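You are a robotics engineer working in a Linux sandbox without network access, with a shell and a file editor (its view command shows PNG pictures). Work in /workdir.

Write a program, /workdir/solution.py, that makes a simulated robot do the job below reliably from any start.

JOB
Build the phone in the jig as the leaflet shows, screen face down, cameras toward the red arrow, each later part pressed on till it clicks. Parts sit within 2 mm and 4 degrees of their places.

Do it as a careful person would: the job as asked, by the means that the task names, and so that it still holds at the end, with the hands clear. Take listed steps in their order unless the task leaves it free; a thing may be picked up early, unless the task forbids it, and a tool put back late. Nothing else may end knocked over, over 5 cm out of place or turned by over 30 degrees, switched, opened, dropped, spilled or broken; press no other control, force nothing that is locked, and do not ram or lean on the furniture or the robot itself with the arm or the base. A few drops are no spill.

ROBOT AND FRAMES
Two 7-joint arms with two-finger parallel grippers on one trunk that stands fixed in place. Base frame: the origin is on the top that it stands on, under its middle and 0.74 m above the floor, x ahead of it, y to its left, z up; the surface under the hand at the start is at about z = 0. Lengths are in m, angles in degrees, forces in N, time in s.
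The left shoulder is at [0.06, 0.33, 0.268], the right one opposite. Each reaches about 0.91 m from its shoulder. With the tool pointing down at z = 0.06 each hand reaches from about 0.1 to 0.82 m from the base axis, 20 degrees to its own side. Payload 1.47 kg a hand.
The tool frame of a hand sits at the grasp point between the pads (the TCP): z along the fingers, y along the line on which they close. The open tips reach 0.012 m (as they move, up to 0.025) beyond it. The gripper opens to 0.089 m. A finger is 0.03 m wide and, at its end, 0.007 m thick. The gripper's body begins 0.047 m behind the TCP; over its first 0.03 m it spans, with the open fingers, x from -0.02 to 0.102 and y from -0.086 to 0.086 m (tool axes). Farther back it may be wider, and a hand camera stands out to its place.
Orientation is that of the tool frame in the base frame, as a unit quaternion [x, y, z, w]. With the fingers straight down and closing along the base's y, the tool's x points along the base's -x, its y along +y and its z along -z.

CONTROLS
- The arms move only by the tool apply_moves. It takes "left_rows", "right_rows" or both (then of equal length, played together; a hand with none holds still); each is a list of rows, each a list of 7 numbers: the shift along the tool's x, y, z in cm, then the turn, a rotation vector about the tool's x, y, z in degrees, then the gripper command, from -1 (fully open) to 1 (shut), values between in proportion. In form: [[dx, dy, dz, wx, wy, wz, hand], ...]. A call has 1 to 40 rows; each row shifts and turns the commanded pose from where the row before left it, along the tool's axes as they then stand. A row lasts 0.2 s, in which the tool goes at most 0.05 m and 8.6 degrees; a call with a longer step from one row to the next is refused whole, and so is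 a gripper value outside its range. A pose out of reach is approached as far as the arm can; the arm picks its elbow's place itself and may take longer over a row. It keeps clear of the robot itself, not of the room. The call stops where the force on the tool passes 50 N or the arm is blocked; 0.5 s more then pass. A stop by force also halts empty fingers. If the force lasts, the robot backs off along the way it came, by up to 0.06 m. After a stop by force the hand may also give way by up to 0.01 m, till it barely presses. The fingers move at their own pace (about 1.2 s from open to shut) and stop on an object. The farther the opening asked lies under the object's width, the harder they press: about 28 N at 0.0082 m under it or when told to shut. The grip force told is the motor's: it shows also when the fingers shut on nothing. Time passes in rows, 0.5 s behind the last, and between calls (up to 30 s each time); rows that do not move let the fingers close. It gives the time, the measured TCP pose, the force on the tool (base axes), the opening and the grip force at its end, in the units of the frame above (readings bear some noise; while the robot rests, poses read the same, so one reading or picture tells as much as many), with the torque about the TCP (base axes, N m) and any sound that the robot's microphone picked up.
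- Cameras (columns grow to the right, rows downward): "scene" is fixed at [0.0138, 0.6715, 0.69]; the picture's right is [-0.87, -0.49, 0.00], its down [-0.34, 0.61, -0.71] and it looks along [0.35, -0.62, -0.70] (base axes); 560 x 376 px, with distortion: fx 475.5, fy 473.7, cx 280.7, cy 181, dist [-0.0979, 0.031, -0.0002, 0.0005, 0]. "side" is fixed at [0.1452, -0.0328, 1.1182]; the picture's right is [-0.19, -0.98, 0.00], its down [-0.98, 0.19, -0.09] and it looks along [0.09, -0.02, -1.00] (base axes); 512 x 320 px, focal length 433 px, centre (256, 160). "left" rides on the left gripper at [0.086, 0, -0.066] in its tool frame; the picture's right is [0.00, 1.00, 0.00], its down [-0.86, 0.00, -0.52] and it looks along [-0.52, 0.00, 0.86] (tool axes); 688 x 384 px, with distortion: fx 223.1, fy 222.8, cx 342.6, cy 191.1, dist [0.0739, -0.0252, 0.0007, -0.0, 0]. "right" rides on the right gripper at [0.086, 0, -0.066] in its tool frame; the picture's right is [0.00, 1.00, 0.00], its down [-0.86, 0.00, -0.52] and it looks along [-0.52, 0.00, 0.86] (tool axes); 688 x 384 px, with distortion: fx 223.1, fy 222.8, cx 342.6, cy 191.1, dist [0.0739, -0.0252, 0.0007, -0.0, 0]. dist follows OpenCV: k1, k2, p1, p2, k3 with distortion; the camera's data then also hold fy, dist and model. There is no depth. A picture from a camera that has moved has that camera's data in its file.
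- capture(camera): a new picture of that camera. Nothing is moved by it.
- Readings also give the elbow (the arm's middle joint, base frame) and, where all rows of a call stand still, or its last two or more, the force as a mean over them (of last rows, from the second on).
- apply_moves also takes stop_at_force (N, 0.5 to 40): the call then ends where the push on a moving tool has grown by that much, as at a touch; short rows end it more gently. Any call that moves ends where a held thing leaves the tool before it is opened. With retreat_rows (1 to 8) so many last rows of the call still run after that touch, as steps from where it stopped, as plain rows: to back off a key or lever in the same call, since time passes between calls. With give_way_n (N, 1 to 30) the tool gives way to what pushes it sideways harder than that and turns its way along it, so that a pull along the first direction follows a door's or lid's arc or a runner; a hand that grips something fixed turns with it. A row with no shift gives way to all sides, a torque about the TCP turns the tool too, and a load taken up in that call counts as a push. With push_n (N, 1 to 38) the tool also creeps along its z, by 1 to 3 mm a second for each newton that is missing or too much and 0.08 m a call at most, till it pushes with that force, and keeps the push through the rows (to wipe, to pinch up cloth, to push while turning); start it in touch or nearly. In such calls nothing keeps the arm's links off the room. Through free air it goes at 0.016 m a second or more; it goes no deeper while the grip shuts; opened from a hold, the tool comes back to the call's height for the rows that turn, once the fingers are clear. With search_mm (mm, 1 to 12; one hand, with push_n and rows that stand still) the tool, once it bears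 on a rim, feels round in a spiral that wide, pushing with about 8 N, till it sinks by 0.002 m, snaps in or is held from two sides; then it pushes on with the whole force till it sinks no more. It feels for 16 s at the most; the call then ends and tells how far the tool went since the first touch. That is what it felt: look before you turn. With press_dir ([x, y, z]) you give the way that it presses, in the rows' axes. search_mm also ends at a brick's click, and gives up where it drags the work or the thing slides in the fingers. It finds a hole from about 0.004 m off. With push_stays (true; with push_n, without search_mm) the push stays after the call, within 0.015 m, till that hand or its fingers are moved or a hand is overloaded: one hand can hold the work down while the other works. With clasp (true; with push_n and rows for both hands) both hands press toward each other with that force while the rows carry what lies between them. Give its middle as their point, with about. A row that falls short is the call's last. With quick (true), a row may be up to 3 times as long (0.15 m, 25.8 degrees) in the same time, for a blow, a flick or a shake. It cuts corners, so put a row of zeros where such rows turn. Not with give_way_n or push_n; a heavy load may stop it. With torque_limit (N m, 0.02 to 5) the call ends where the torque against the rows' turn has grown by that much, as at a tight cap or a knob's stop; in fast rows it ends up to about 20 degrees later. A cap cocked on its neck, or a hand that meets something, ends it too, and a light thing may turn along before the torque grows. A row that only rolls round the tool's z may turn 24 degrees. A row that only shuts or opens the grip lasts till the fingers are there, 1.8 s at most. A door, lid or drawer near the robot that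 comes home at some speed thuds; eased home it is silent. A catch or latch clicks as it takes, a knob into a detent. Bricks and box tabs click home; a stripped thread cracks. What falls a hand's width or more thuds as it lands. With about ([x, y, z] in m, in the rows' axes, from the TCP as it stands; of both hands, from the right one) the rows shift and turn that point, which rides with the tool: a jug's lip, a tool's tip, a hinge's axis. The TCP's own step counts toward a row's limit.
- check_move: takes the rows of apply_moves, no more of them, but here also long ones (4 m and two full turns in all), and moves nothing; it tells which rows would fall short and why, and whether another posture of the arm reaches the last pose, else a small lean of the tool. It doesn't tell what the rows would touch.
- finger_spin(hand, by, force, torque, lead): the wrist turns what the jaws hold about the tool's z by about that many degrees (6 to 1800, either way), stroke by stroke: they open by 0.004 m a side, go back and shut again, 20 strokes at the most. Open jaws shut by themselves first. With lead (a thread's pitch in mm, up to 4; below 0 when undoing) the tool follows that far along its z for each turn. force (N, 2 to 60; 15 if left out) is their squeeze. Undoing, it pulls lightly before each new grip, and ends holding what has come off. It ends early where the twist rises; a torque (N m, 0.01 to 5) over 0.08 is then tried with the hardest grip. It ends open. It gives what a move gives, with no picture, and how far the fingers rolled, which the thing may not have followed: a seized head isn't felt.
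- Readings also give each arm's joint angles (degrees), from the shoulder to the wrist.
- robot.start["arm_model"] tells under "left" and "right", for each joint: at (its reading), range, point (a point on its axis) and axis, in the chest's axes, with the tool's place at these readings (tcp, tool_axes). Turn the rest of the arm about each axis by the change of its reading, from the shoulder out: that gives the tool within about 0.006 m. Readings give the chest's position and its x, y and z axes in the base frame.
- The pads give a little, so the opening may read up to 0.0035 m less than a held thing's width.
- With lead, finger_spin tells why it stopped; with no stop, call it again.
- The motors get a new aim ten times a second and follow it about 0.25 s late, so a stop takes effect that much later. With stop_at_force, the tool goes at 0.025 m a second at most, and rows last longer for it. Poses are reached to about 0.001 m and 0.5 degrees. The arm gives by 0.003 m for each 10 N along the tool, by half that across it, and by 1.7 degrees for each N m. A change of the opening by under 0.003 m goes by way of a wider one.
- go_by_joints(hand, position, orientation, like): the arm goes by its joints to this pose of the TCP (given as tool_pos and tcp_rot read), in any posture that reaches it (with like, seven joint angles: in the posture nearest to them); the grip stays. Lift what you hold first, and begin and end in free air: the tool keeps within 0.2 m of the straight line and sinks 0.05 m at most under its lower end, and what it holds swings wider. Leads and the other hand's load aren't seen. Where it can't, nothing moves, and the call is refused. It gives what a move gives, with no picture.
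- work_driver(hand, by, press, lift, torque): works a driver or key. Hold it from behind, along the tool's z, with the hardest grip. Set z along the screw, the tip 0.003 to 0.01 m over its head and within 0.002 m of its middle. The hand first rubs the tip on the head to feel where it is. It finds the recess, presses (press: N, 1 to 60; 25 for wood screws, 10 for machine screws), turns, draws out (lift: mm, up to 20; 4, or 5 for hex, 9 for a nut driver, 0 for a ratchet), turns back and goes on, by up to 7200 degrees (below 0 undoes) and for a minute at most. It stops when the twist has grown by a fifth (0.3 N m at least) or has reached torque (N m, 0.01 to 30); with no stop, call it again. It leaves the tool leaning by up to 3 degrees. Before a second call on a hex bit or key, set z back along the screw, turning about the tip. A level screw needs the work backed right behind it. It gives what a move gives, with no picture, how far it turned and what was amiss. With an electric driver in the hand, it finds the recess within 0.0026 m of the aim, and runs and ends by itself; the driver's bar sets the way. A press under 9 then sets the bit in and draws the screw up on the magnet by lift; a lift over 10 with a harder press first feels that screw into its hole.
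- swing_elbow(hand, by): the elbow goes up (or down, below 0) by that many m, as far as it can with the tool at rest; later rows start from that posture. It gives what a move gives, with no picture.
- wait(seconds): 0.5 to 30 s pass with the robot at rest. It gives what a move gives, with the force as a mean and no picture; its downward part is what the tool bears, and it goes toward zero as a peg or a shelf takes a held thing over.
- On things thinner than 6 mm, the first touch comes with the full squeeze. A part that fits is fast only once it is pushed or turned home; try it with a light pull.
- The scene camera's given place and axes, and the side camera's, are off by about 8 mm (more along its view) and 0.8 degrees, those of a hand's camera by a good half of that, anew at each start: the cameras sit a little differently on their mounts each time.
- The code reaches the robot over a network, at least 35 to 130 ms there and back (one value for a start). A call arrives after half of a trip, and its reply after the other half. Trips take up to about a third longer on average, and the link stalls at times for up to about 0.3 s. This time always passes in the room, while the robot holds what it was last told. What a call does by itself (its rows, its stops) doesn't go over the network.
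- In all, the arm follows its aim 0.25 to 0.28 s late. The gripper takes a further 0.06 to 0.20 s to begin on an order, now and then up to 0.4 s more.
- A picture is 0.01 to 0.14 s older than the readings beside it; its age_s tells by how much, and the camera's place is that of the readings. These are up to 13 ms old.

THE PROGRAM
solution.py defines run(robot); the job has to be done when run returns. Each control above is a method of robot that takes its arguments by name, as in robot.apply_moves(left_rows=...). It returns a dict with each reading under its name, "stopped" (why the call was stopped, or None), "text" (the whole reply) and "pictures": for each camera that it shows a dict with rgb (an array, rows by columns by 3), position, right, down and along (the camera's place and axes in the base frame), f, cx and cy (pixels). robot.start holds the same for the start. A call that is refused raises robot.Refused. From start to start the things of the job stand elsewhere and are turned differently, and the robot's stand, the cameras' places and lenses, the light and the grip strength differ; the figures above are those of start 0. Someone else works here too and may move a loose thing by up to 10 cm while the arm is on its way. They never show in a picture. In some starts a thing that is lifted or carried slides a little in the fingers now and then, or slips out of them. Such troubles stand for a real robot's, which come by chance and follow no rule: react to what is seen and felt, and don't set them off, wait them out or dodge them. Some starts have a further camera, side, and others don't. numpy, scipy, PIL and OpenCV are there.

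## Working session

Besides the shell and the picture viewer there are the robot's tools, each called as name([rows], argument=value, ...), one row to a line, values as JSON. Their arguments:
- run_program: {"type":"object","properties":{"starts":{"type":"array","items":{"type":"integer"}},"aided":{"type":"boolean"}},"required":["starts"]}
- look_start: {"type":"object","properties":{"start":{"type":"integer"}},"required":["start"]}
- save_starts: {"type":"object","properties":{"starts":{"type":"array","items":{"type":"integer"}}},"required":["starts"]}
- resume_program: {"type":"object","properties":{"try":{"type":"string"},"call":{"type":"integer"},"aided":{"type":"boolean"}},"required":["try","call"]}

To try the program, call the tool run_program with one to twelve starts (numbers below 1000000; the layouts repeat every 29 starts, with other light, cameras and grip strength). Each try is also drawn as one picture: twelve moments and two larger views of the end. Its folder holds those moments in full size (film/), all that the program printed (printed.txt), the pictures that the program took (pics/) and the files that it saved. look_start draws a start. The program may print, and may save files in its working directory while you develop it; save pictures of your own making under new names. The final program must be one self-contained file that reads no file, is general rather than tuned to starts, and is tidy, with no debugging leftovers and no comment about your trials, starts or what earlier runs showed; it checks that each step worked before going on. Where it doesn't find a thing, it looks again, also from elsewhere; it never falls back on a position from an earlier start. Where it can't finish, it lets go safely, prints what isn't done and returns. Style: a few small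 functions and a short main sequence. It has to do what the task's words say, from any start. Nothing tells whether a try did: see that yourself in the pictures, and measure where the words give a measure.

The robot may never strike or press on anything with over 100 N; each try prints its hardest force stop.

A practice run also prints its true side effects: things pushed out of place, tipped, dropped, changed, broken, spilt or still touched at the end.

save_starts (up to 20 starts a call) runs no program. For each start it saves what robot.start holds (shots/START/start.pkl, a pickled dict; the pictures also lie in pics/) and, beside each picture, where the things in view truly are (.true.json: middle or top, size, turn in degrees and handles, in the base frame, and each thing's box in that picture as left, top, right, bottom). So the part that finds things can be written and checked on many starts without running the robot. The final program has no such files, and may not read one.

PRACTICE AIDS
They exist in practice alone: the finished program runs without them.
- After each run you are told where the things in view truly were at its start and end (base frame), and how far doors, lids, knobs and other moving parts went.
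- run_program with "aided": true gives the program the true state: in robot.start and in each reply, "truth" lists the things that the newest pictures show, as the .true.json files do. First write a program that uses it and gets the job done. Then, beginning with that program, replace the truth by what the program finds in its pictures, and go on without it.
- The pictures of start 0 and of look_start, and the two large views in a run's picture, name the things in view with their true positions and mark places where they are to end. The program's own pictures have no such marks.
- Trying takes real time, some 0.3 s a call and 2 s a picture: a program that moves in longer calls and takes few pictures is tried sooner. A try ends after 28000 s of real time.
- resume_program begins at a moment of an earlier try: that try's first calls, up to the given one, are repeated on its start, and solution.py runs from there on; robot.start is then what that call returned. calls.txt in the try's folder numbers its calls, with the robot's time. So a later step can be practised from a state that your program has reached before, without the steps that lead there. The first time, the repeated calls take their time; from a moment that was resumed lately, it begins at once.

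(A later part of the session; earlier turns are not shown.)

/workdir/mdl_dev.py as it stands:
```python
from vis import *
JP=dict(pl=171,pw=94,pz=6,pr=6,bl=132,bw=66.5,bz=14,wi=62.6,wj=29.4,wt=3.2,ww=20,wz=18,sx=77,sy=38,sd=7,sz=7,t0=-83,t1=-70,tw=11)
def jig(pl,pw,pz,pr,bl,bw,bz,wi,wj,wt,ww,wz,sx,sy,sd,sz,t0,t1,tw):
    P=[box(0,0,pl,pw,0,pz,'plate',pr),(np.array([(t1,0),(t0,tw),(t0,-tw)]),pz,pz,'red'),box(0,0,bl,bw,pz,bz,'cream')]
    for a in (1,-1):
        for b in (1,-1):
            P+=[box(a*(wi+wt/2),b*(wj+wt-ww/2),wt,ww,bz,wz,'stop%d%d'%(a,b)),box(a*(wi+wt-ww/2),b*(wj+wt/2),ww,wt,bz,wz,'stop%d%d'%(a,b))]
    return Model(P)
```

View /workdir/v/a.png

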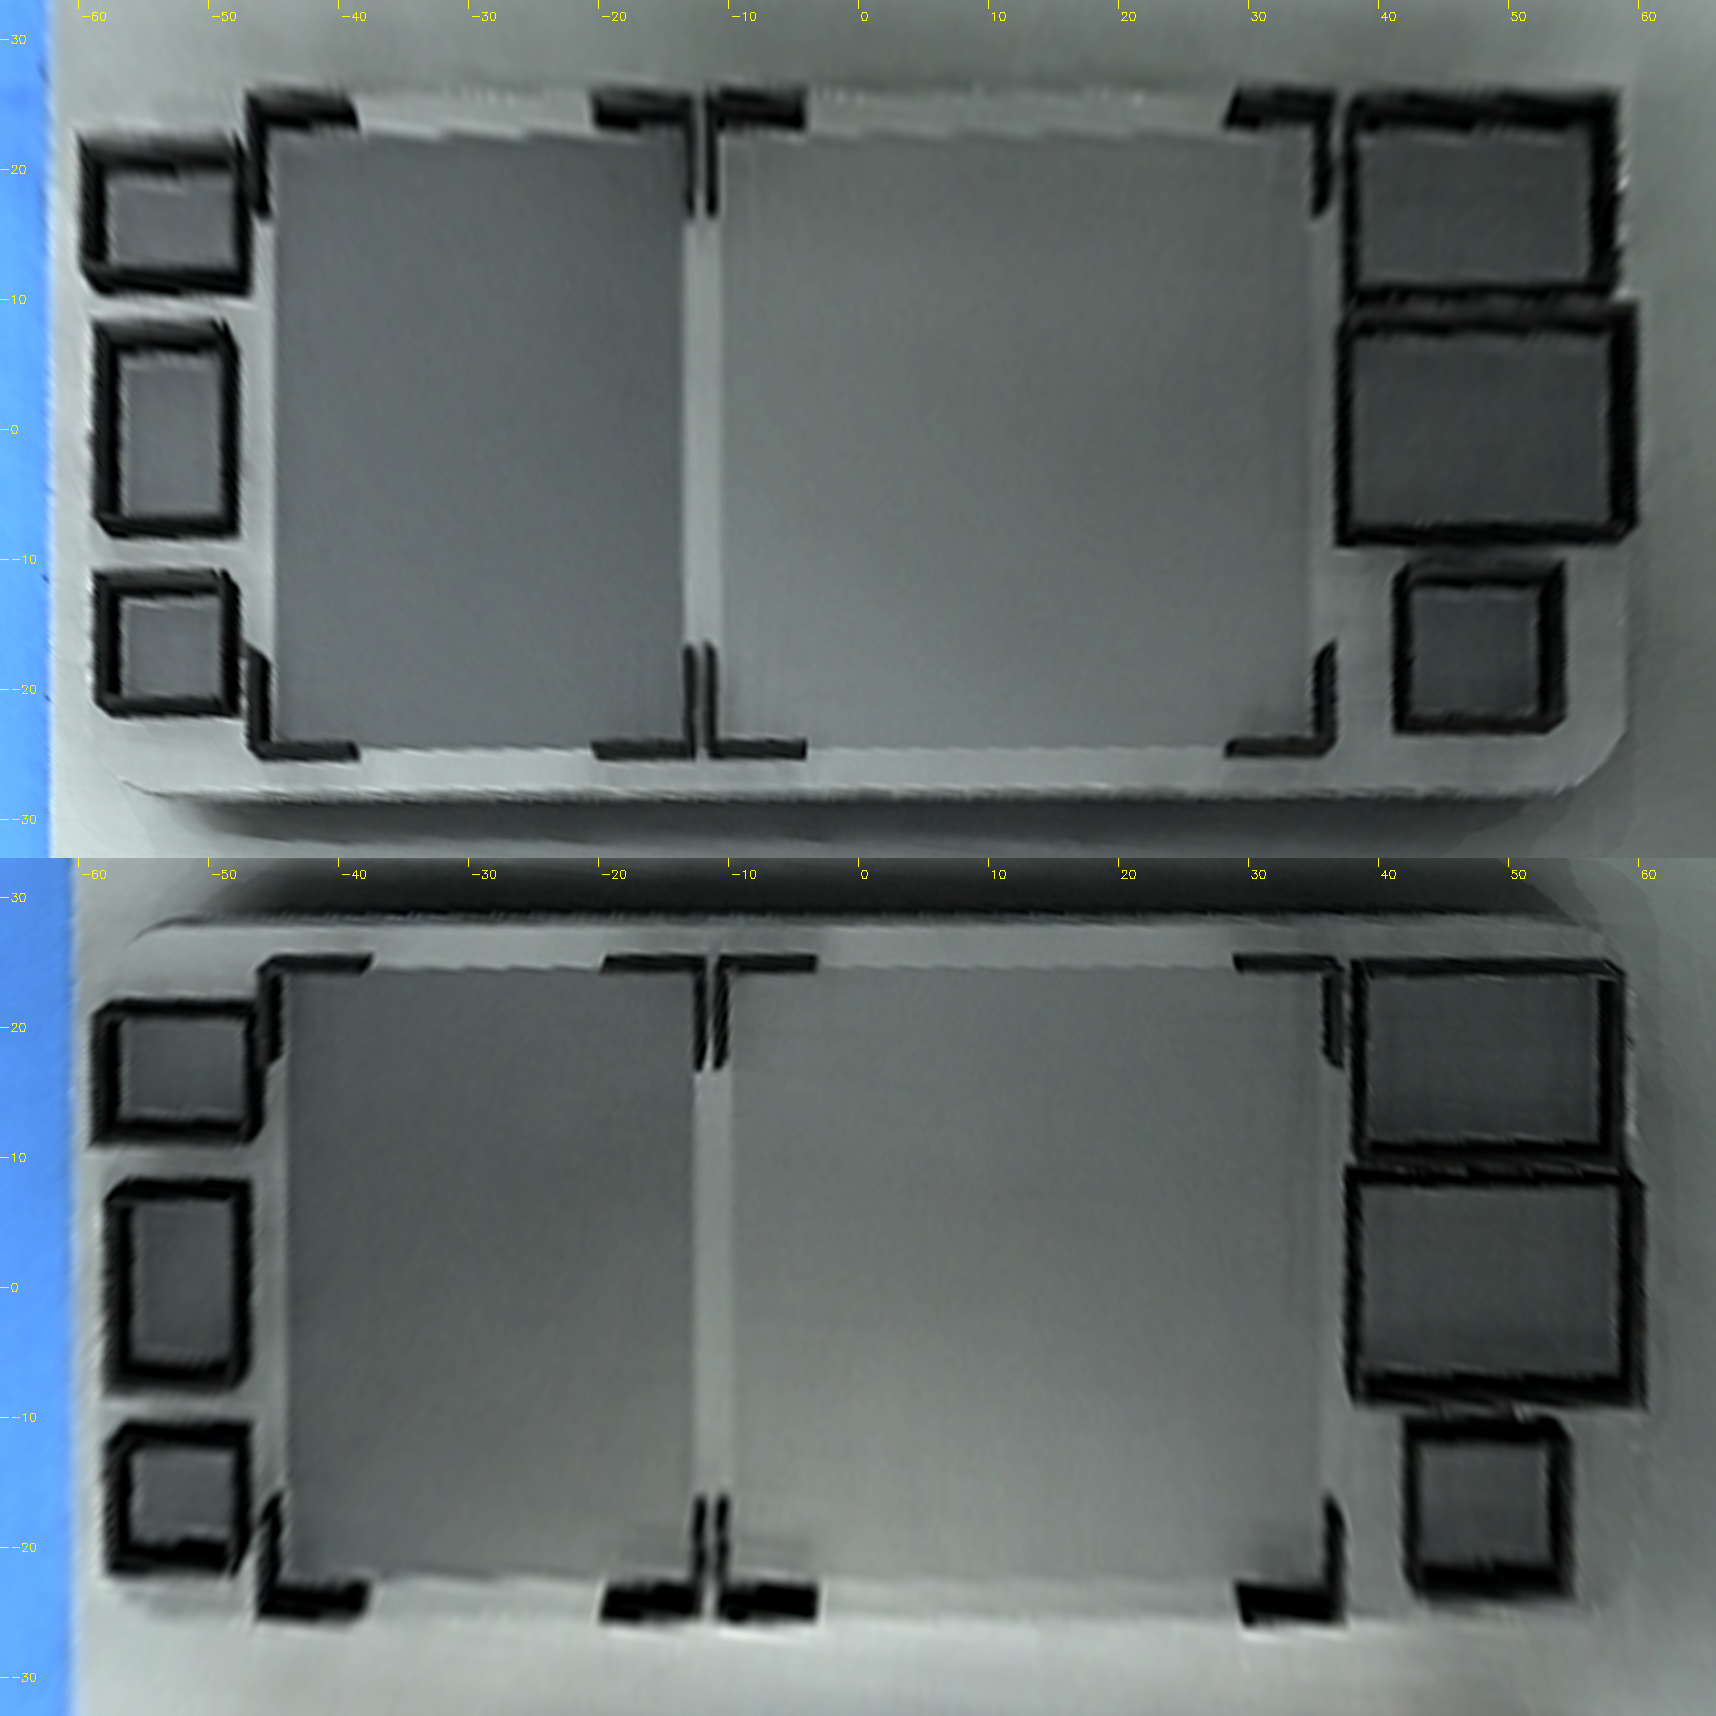

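```bash
cd /workdir; ls; wc -l *.py; cat explib.py; cat devlib.py
```

```text
__pycache__
cal12.pkl
cal13.pkl
cal15.pkl
dev_list.py
dev_list2.py
devlib.py
dimfit.py
explib.py
j0.pkl
jigs.pkl
mdl_dev.py
pics
runs
shots
solution.py
start0
study.py
t1.py
t2.py
t3.py
t4.py
v
vis.py
    9 dev_list.py
   10 dev_list2.py
   57 devlib.py
   30 dimfit.py
   29 explib.py
    8 mdl_dev.py
   37 solution.py
   42 study.py
   15 t1.py
   63 t2.py
   23 t3.py
    8 t4.py
  137 vis.py
  468 total
import numpy as np, time, os, sys, pickle
from scipy.spatial.transform import Rotation as Rot
np.set_printoptions(suppress=True,linewidth=200)
CAM=np.array([0.086,0,-0.066])
def down(yaw=0.0, pitch=0.0):
    return (Rot.from_euler('z',yaw,degrees=True)*Rot.from_euler('y',180-pitch,degrees=True)).as_matrix()
class Arm:
    def __init__(s,robot,h):
        s.robot,s.h=robot,h; s.grip=-1.0; s.read(robot.start); s.shots=[]
    def read(s,r):
        s.p=np.array(r[s.h+'_tool_pos']); s.R=Rot.from_quat(r[s.h+'_tcp_rot']).as_matrix(); s.r=r
    def rows(s,p,R,step=0.045,turn=8,w=None):
        if w is None: w=Rot.from_matrix(s.R.T@R).as_rotvec()
        n=int(max(1,np.ceil(np.linalg.norm(p-s.p)/step),np.ceil(np.degrees(np.linalg.norm(w))/turn)))
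        out=[]
        for i in range(n):
            Ri=s.R@Rot.from_rotvec(w*i/n).as_matrix()
            out.append([*(Ri.T@(p-s.p)/n*100),*np.degrees(w/n),s.grip])
        return [[float(v) for v in r] for r in out]
    def go(s,p,R=None,step=0.045,tail=0,**k):
        p=np.array(p,float); R=s.R if R is None else R
        t=time.time()
        r=s.robot.apply_moves(**{s.h+'_rows':s.rows(p,R,step)+[[0,0,0,0,0,0,s.grip]]*tail},**k); s.read(r)
        print(s.h,'go',p.round(4),'err',((s.p-p)*1000).round(1),np.degrees(Rot.from_matrix(R.T@s.R).as_rotvec()).round(2),r['stopped'],r['time'],round(time.time()-t,2),'F',r[s.h+'_force'],'w',r[s.h+'_grip_width'],r[s.h+'_gripper_force'],[l for l in r['text'].split('\n') if not l.startswith(('left','right','chest','time'))] or '')
        return r
    def shot(s,tag=''):
        r=s.robot.capture(camera=s.h); c=r['pictures'][s.h]; c.update(p=s.p.copy(),R=s.R.copy(),tag=tag,hand=s.h,width=s.r[s.h+'_grip_width'],joints=s.r[s.h+'_joint angles']); s.shots.append(c)
        return c
    def dump(s): pickle.dump(s.shots,open(s.h+'.pkl','wb'))
import json,glob,pickle,os
import numpy as np, cv2
def load(path):
    path=path[:-4] if path.endswith('.png') else path
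    c=json.load(open(path+'.json'))
    c={k:(np.array(v,float) if isinstance(v,list) else v) for k,v in c.items()}
    c['rgb']=cv2.imread(path+'.png')[:,:,::-1].copy()
    return c
def K(c): return np.array([[c['f'],0,c['cx']],[0,c.get('fy',c['f']),c['cy']],[0,0,1.]])
def D(c): return np.array(c.get('dist',np.zeros(5)),float)
def Rc(c): return np.array([c['right'],c['down'],c['along']])
def rays(c,uv):
    n=cv2.undistortPoints(np.array(uv,float).reshape(-1,1,2),K(c),D(c)).reshape(-1,2)
    return np.c_[n,np.ones(len(n))]@Rc(c)
def onz(c,uv,z):
    r=rays(c,uv); t=(z-c['position'][2])/r[:,2]
    return c['position']+r*t[:,None]
def proj(c,P):
    q=(np.asarray(P,float)-c['position'])@Rc(c).T
    x=q[...,0]/q[...,2]; y=q[...,1]/q[...,2]; d=D(c); r2=x*x+y*y
    k=1+d[0]*r2+d[1]*r2*r2+d[4]*r2**3
    xd=x*k+2*d[2]*x*y+d[3]*(r2+2*x*x); yd=y*k+d[2]*(r2+2*y*y)+2*d[3]*x*y
    return np.stack([c['f']*xd+c['cx'],c.get('fy',c['f'])*yd+c['cy']],-1)
def tri(obs):
    A=np.zeros((3,3));b=np.zeros(3)
    for c,uv in obs:
        r=rays(c,[uv])[0]; r/=np.linalg.norm(r); M=np.eye(3)-np.outer(r,r); A+=M; b+=M@c['position']
    return np.linalg.solve(A,b)
def save(name,rgb,scale=1):
    im=np.clip(rgb,0,255).astype(np.uint8)
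    if scale!=1: im=cv2.resize(im,None,fx=scale,fy=scale,interpolation=cv2.INTER_CUBIC)
    cv2.imwrite('/workdir/v/'+name+'.png',im[:,:,::-1] if im.ndim==3 else im)
def grid(ims,n):
    h=max(i.shape[0] for i in ims); w=max(i.shape[1] for i in ims)
    ims=[np.pad(i,((0,h-i.shape[0]),(0,w-i.shape[1]),(0,0))) for i in ims]
    while len(ims)%n: ims.append(ims[0]*0)
    return np.vstack([np.hstack(ims[k:k+n]) for k in range(0,len(ims),n)])
def ortho(c,T,half,res=10,z=0.0):
    """c in mm; T part pose 4x4 (mm); picture of the plane z of the part frame, x right, y up"""
    xs=(np.arange(int(2*half[0]*res))+.5)/res-half[0]; ys=half[1]-(np.arange(int(2*half[1]*res))+.5)/res
    X,Y=np.meshgrid(xs,ys); P=np.stack([X,Y,X*0+z],-1)@T[:3,:3].T+T[:3,3]
    uv=proj(c,P).astype(np.float32)
    return cv2.remap(c['rgb'],uv[...,0],uv[...,1],cv2.INTER_CUBIC)
def ticks(im,half,res,step=10,lines=False):
    im=np.ascontiguousarray(im).copy()
    for v in np.arange(-(half[0]//step)*step,half[0],step):
        u=int((v+half[0])*res); cv2.line(im,(u,0),(u,im.shape[0] if lines else 8),(255,255,0),1); cv2.putText(im,'%g'%v,(u+2,20),0,0.4,(255,255,0))
    for v in np.arange(-(half[1]//step)*step,half[1],step):
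        u=int((half[1]-v)*res); cv2.line(im,(0,u),(im.shape[1] if lines else 8,u),(255,255,0),1); cv2.putText(im,'%g'%v,(10,u+4),0,0.4,(255,255,0))
    return im
def pose(x,y,z,yaw):
    T=np.eye(4); a=np.radians(yaw); T[:2,:2]=[[np.cos(a),-np.sin(a)],[np.sin(a),np.cos(a)]]; T[:3,3]=x,y,z; return T
def mm(c):
    c=dict(c); c['position']=np.array(c['position'])*1000
    if 'p' in c: c['p']=c['p']*1000
    return c
np.set_printoptions(suppress=True,linewidth=200,precision=3)
```

```bash
cd /workdir; cat vis.py; cat study.py; cat t2.py
```

```text
import numpy as np, cv2
from scipy.spatial.transform import Rotation as Rot

def pose(x=0., y=0., z=0., yaw=0.):
    T = np.eye(4); T[:3, :3] = Rot.from_euler('z', yaw, degrees=True).as_matrix(); T[:3, 3] = x, y, z
    return T
def twist(v):
    T = np.eye(4); T[:3, :3] = Rot.from_rotvec(v[3:]).as_matrix(); T[:3, 3] = v[:3]
    return T
def untwist(T): return np.r_[T[:3, 3], Rot.from_matrix(T[:3, :3]).as_rotvec()]
def apply(T, P): return np.asarray(P, float) @ T[:3, :3].T + T[:3, 3]
inv = np.linalg.inv

class View:
    def __init__(s, pic, T=None):
        s.rgb = pic['rgb']; s.f = np.array([pic['f'], pic.get('fy', pic['f'])]); s.c = np.array([pic['cx'], pic['cy']])
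        s.dist = np.array(pic.get('dist', np.zeros(5)), float)
        s.T = np.eye(4); s.T[:3, :3] = Rot.from_matrix(np.array([pic['right'], pic['down'], pic['along']]).T).as_matrix(); s.T[:3, 3] = np.array(pic['position'])*1000
        s.raw = s.T.copy(); s.blur = 0.7; s.mask = np.ones(s.rgb.shape[:2], np.float32)
    def pixels(s, Q):
        z = np.maximum(Q[..., 2], 1.)
        x, y = np.clip(Q[..., 0]/z, -1.9, 1.9), np.clip(Q[..., 1]/z, -1.9, 1.9); r2 = np.minimum(x*x+y*y, 3.6); d = s.dist
        k = 1+r2*(d[0]+r2*(d[1]+r2*d[4]))
        return np.stack([x*k+2*d[2]*x*y+d[3]*(r2+2*x*x), y*k+d[2]*(r2+2*y*y)+2*d[3]*x*y], -1)*s.f+s.c
    def project(s, P): return s.pixels(apply(inv(s.T), P))
    def rays(s, uv):
        K = np.array([[s.f[0], 0, s.c[0]], [0, s.f[1], s.c[1]], [0, 0, 1]])
        n = cv2.undistortPoints(np.array(uv, float).reshape(-1, 1, 2), K, s.dist).reshape(-1, 2)
        return np.c_[n, np.ones(len(n))]
    def on_level(s, uv, z):
        r = s.rays(uv) @ s.T[:3, :3].T
        return s.T[:3, 3]+r*((z-s.T[2, 3])/r[:, 2])[:, None]

def outline(x, y, lx, ly, r=0.):
    pts = []
    for k, (sx, sy) in enumerate([(1, 1), (-1, 1), (-1, -1), (1, -1)]):
        for a in np.radians(90*k+(np.linspace(0, 90, 5) if r else np.zeros(1))):
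            pts.append((x+sx*(lx/2-r)+r*np.cos(a), y+sy*(ly/2-r)+r*np.sin(a)))
    return np.array(pts)
def box(x, y, lx, ly, z0, z1, colour, r=0.): return outline(x, y, lx, ly, r), z0, z1, colour
def disc(x, y, d, z0, z1, colour): return box(x, y, d, d, z0, z1, colour, d/2-1e-3)
def subdivide(P, step=15.):
    Q = np.roll(P, -1, 0)
    return np.vstack([np.linspace(a, b, int(np.linalg.norm(b-a)/step)+1, endpoint=False) for a, b in zip(P, Q)])

class Model:
    def __init__(s, prisms):
        verts, s.faces, s.colours, s.normals, centres, owner = [], [], [None], [np.zeros(3)], [], []
        labels = {}; n = 0; s.spans = []; fn = []; fp = []
        for i, (P, z0, z1, colour) in enumerate(prisms):
            lo, hi = np.c_[P, np.full(len(P), z0)], np.c_[P, np.full(len(P), z1)]
            faces = [(hi, np.array([0, 0, 1.]))]
            if z1 > z0:
                faces.append((lo, np.array([0, 0, -1.])))
                for a in range(len(P)):
                    b = (a+1) % len(P); e = P[b]-P[a]
                    if np.linalg.norm(e) > 0.01:
                        faces.append((np.array([lo[a], lo[b], hi[b], hi[a]]), np.array([e[1], -e[0], 0])/np.linalg.norm(e)))
            for F, normal in faces:
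                k = int(np.argmax(np.abs(normal)+[1e-3, 0, 0])); key = (colour, k, normal[k] > 0)
                if key not in labels:
                    labels[key] = len(s.colours); s.colours.append(colour); s.normals.append(np.eye(3)[k]*np.sign(normal[k]))
                F = subdivide(F); verts.append(F); s.faces.append((n, n+len(F), labels[key])); n += len(F); fn.append(normal); fp.append(F[0]); owner.append(i)
            s.spans.append(np.r_[P.min(0), z0, P.max(0), z1])
        s.verts, s.fn, s.fp, s.owner, s.spans = np.vstack(verts), np.array(fn), np.array(fp), np.array(owner), np.array(s.spans)
        s.lo, s.hi = s.verts.min(0), s.verts.max(0)
    def draw(s, view, C, roi, ss):
        """label picture; C = pose of the model in the camera"""
        eye = inv(C)[:3, 3]
        uv = np.round((((view.pixels(apply(C, s.verts))-roi[:2]+.5)*ss-.5))*16).astype(np.int32)
        im = np.zeros((round((roi[3]-roi[1])*ss), round((roi[2]-roi[0])*ss)), np.uint8)
        front = np.flatnonzero(((eye-s.fp)*s.fn).sum(1) > 0)
        far = np.linalg.norm(np.clip(eye, s.spans[:, :3], s.spans[:, 3:])[:, :2]-eye[:2], axis=1)
        level = s.spans[:, 2] if eye[2] > s.lo[2] else -s.spans[:, 5]
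        solid = s.spans[:, 5] > s.spans[:, 2]
        key = level*1e3+np.where(solid, -far, -500+np.arange(len(far)))*1e-3
        for k in front[np.lexsort((np.abs(s.fn[front, 2]), key[s.owner[front]]))]:
            a, b, label = s.faces[k]
            cv2.fillPoly(im, [uv[a:b]], label, cv2.LINE_8, 4)
        return im

def blur(A, sigma): return cv2.GaussianBlur(A, (0, 0), sigma, borderType=cv2.BORDER_REPLICATE).reshape(A.shape)

class Patch:
    """The piece of a picture round a model, at a resolution that suits the model's size."""
    def __init__(s, model, view, C, coarse=1, soft=0.5):
        s.model, s.view = model, view
        uv = view.pixels(apply(C, model.verts)); h, w = view.rgb.shape[:2]
        s.step = k = int(coarse*np.ceil(np.sqrt(np.prod(np.ptp(uv, axis=0))+1)/170))
        lo = np.clip(np.floor(uv.min(0))-7*k, 0, [w-4*k, h-4*k]).astype(int); hi = np.clip(np.ceil(uv.max(0))+7*k, lo+4*k, [w, h]).astype(int)
        s.w, s.h = (hi-lo)//k; s.roi = np.r_[lo, lo+[s.w*k, s.h*k]]; s.soft = soft
        crop = lambda a: cv2.resize(a[s.roi[1]:s.roi[3], s.roi[0]:s.roi[2]].astype(np.float32), (s.w, s.h), interpolation=cv2.INTER_AREA)
        s.I = blur(crop(view.rgb), soft); s.Ih = s.I-blur(s.I, 3); s.free = cv2.erode(crop(view.mask), np.ones((3, 3))) > 0.99
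        s.cell = (np.arange(s.h*4)[:, None]//4*s.w+np.arange(s.w*4)//4)
        v, u = np.mgrid[:s.h, :s.w]; s.rays = view.rays(np.c_[u.ravel(), v.ravel()]*k+lo+(k-1)/2).reshape(s.h, s.w, 3)
    def cover(s, C, model=None):
        model = model or s.model; K = len(model.colours)
        im = model.draw(s.view, C, s.roi, 4/s.step)
        A = np.bincount((s.cell*K+im).ravel(), minlength=s.h*s.w*K).reshape(s.h, s.w, K).astype(np.float32)/16
        return blur(A, np.hypot(s.view.blur/s.step, s.soft))
    def compare(s, C):
        A = s.cover(C); K = A.shape[2]; Ah = A-blur(A, 3)
        s.on = on = ((Ah*Ah).sum(2) > 0.001) & s.free
        a, b = Ah[on], s.Ih[on]; Af = A[s.free]
        N0 = 0.01*Af.T @ Af+0.02*(np.eye(K)-1/K)+1e-6*np.eye(K); b0 = 0.01*Af.T @ s.I[s.free]
        wt = np.ones(len(a), np.float32)
        for _ in range(2):
            aw = a*wt[:, None]
            s.col = np.linalg.solve(aw.T @ a+N0, aw.T @ b+b0).astype(np.float32)
            s.r = b-a @ s.col; e = (s.r**2).sum(1); wt = 1/(1+e/(6*np.median(e)+20))
        s.wt, s.A, s.S, s.Sh = wt, A, A @ s.col, Ah @ s.col
        s.var = (wt*e).mean()*10
    def jacobian(s, C):
        """How the painted picture changes with a small twist of the model in its own frame."""
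        m = s.model; Ci = inv(C); ray = s.rays[s.on]; d = ray @ Ci[:3, :3].T; eye = Ci[:3, 3]
        if (m.hi-m.lo)[:2].max() > 20: t = (0.3*m.lo[2]+0.7*m.hi[2]-eye[2])/d[:, 2]
        else: t = ((m.lo+m.hi)/2-eye) @ d.T/(d*d).sum(1)
        P = eye+d*t[:, None]; k = s.view.f[0]/s.step/t[:, None]*(1+0.1*np.minimum((ray[:, :2]**2).sum(1), 1))[:, None]
        J = 0
        for axis in (0, 1):
            row = (C[axis, :3]-ray[:, axis:axis+1]*C[2, :3])*k
            grad = cv2.Sobel(s.Sh, -1, 1-axis, axis, ksize=1)[s.on]/2
            J = J-grad[:, :, None]*np.c_[row, np.cross(P, row)][:, None, :]
        return J
    def normal(s, C, J=None):
        if J is None: s.compare(C); J = s.jacobian(C)
        Jw = (J*s.wt[:, None, None]).reshape(-1, J.shape[2])/s.var
        return Jw.T @ J.reshape(Jw.shape), Jw.T @ s.r.ravel()

def fit_single(model, view, C, sig=(10, 10, 10, .2, .2, .2), stages=((3, 1.2, 6), (2, 1., 4), (1, .8, 3), (1, .5, 3))):
    C0 = C; W = np.diag(1/np.array(sig, float)**2)
    for coarse, soft, n in stages:
        p = Patch(model, view, C, coarse, soft)
        for _ in range(n):
            H, g = p.normal(C)
            C = C @ twist(np.linalg.solve(H+W, g-W @ untwist(inv(C0) @ C)))
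    return C, H, p
import devlib,pickle,time,sys,json,glob,os
from mdl_dev import *
from dimfit import *
JP.update(pl=175,pw=95.4,pz=5.6,bl=133,bw=67.2,bz=13.8,t0=-84.8,t1=-70.2,tw=10.8,wz=18.2,wi=62.4,wj=29.4,wt=3.6,ww=19.7)
def truth(s):
    T={}
    for f in glob.glob(f'/workdir/shots/{s}/pics/*.true.json'):
        for t in json.load(open(f))['things']: T[t['name']]=t
    if 'camera bezel' not in T:
        t=dict(T['card reader']); a=np.radians(t['yaw']); t['centre']=list(np.array(t['centre'])+0.058*np.array([np.cos(a),np.sin(a),0])); T['camera bezel']=t
    return T
def get(s):
    raw=pickle.load(open(glob.glob(f'/workdir/runs/007_start{s}/*.pkl')[0],'rb'))
    V=[View(c) for c in raw]
    for v,c in zip(V,raw): v.tag=c['tag']; v.start=s
    f=f'/workdir/cal{s}.pkl'
    if not os.path.exists(f):
        _,x,y,_=pickle.load(open('jigs.pkl','rb'))[s]
        S=[v for v in V if v.tag=='jig']
        P,T,X,E,ps=bundle(jig,JP,[],S,pose(x,y,0,-90),np.eye(4),[(6,1.5,6),(4,1.2,5),(2,1.2,4),(1,1,3),(1,.5,3)],sigV=(.2,.2,.2,.001,.001,.001),sigT=(15,15,1e-3,1e-5,1e-5,.1))
        print([round(float(np.sqrt((p.r**2).mean())),1) for p in ps])
        pickle.dump((T,X),open(f,'wb'))
    T,X=pickle.load(open(f,'rb'))
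    for v in V: v.T=v.raw@X
    return V,T,X
def crop(v,P,r,size=220):
    """virtual camera looking at P, radius r mm"""
    d=P-v.T[:3,3]; D=np.linalg.norm(d); d/=D; x=v.T[:3,0]-d*(v.T[:3,0]@d); x/=np.linalg.norm(x); y=np.cross(d,x)
    g=np.linspace(-r,r,size); Q=P-g[None,:,None]*x-g[:,None,None]*y
    uv=v.project(Q).astype(np.float32); return cv2.remap(v.rgb,uv[...,0],uv[...,1],cv2.INTER_CUBIC)
def top(v,T,half,res,z):
    xs=(np.arange(int(2*half[0]*res))+.5)/res-half[0]; ys=half[1]-(np.arange(int(2*half[1]*res))+.5)/res
    X,Y=np.meshgrid(xs,ys); uv=v.project(apply(T,np.stack([X,Y,X*0+z],-1))).astype(np.float32)
    return cv2.remap(v.rgb,uv[...,0],uv[...,1],cv2.INTER_CUBIC)
if __name__=='__main__':
    rows=[]
    for s,names in ((13,['earpiece','loudspeaker','zoom camera']),(12,['selfie camera','wide camera','headphone socket']),(15,['vibration motor','port board','chip shield'])):
        V,T,X=get(s); Tr=truth(s)
        for n in names:
            t=Tr[n]; ims=[crop(v,np.array(t['centre'])*1000,max(t['size'])*500+4) for v in V if v.tag==n]
            rows+=(ims+[ims[0]*0]*6)[:6]
    devlib.save('a',devlib.grid(rows,6))
import devlib,pickle,time,sys
from vis import *
from scipy.optimize import least_squares
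from scipy.ndimage import map_coordinates
raw=pickle.load(open('runs/005_start0/left.pkl','rb'))[:15]
S=[View(c) for c in raw]
P,T,X,E=pickle.load(open('j0.pkl','rb'))
# rectangles: x,y,z,yaw,lx,ly ; margin ; decal?
rects=[([262.4,-19.6,14,-90,132,66.6],24,False),([262.4,-19.6,6,-90,174,94.6],8,False),([235.5,-216,15.6,-87,74,44],6,True),([237,-226,15.6,-87,124,58],9,False)]
def pts(r,m,n=24):
    x,y,z,yaw,lx,ly=r; out=[];nr=[]
    for s in (1,-1):
        t=np.linspace(-1,1,n)
        out.append(np.c_[t*(lx/2-m),s*ly/2+0*t,0*t]); nr.append(np.tile([0,s,0],(n,1)))
        out.append(np.c_[s*lx/2+0*t,t*(ly/2-m),0*t]); nr.append(np.tile([s,0,0],(n,1)))
    T=pose(x,y,z,yaw); return apply(T,np.vstack(out)),np.vstack(nr)@T[:3,:3].T
f0,c0,d0=S[0].f.copy(),S[0].c.copy(),S[0].dist.copy()
n=len(S); nr=len(rects)
def setup(x):
    X=twist(x[:6]*[1,1,1,.01,.01,.01])
    for i,v in enumerate(S):
        v.f=f0*(1+x[6]*.01+np.array([0,x[11]*.01])); v.c=c0+x[7:9]; v.dist=d0+np.r_[x[9:11]*.01,0,0,0]
        e=x[12+6*nr+6*i:18+6*nr+6*i]; v.T=v.raw@X; v.T[:3,3]+=e[:3]; v.T[:3,:3]=Rot.from_rotvec(e[3:]*np.pi/180).as_matrix()@v.T[:3,:3]
    return [pts(x[12+6*k:18+6*k],rects[k][1]) for k in range(nr)]
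def measure(x,rng):
    G=setup(x); obs=[]
    for v in S:
        o=[]
        for k,(Pw,N) in enumerate(G):
            Q=apply(inv(v.T),Pw); uv=v.project(Pw); t=v.project(Pw+np.cross(N,[0,0,1])*.5)-uv; t/=np.linalg.norm(t,axis=1)[:,None]+1e-9; nn=np.c_[-t[:,1],t[:,0]]
            ok=(Q[:,2]>20)&(uv[:,0]>6)&(uv[:,0]<682)&(uv[:,1]>6)&(uv[:,1]<378)&~((uv[:,1]>240)&(abs(uv[:,0]-343)>70)&(abs(uv[:,0]-343)<230))
            if not rects[k][2]: ok&=((v.T[:3,3]-Pw)*N).sum(1)<-3
            s=np.arange(-rng,rng+.01,.1); prof=0
            for a in (-1,0,1):
                q=uv[:,None]+nn[:,None]*s[None,:,None]+t[:,None]*a
                prof=prof+np.stack([map_coordinates(v.rgb[...,c].astype(float),[q[...,1],q[...,0]],order=1) for c in range(3)],-1)
            g=np.linalg.norm(prof[:,10:]-prof[:,:-10],axis=2)/3; ss=s[5:-5]
            w=np.maximum(g-0.6*g.max(1,keepdims=True),0)*(abs(ss-ss[g.argmax(1)][:,None])<1.5); off=(w*ss).sum(1)/(w.sum(1)+1e-9)
            ok&=g.max(1)>15
            o.append((ok,(uv+nn*off[:,None])[ok],nn[ok]))
        obs.append(o)
    return obs
def solve(x0,sig,rngs):
    x=x0.copy()
    for rng in rngs:
        obs=measure(x,rng)
        def res(x):
            G=setup(x)
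            return np.concatenate([((v.project(G[k][0][ok])-q)*nn).sum(1)/.3 for v,o in zip(S,obs) for k,(ok,q,nn) in enumerate(o)]+[(x-x0)/sig])
        for it in range(4):
            r=res(x); J=np.stack([(res(x+np.eye(len(x))[i]*1e-3)-r)/1e-3 for i in range(len(x))],1) if it==0 else J
            w=1/(1+r**2/1.5); w[-len(x):]=1
            H=J.T@(J*w[:,None]); x=x-np.linalg.solve(H,J.T@(w*r))
    r=res(x)[:-len(x)]*.3
    print('n',len(r),'mad px',1.48*np.median(abs(r)),'X',x[:6],'intr',x[6:12],'sd',np.sqrt(np.diag(inv(H)))[:12]); print(x[12:12+6*nr].reshape(-1,6))
    return x
x0=np.r_[untwist(X)*[1,1,1,100,100,100],np.zeros(6),np.concatenate([r[0] for r in rects]),np.zeros(6*n)]
def sig(i,e,r): return np.r_[[5,5,5,1,1,1],np.array([1,3,3,2,2,.3])*i,[3,3,1,1,3,3]*nr,([e]*3+[r]*3)*n]
x=solve(x0,sig(1e-4,1e-4,1e-4),[5,3,2.5]); x0[12:]=x[12:]
x=solve(x0,sig(1,1e-4,1e-4),[2.5,2.5])
for i in (1e-4,1):
  x=solve(x0,sig(i,.5,.1),[2.5,2.5])
  for c,e in zip(raw,x[12+6*nr:].reshape(-1,6)): print(e,'tcp-cam',(c['p']+c['R']@[0.086,0,-0.066]-c['position'])*1000, np.degrees(Rot.from_matrix(c['R']@np.array([[0,-.8557,-.5175],[1,0,0],[0,-.5175,.8557]])@devlib.Rc(c)).as_rotvec()))
```

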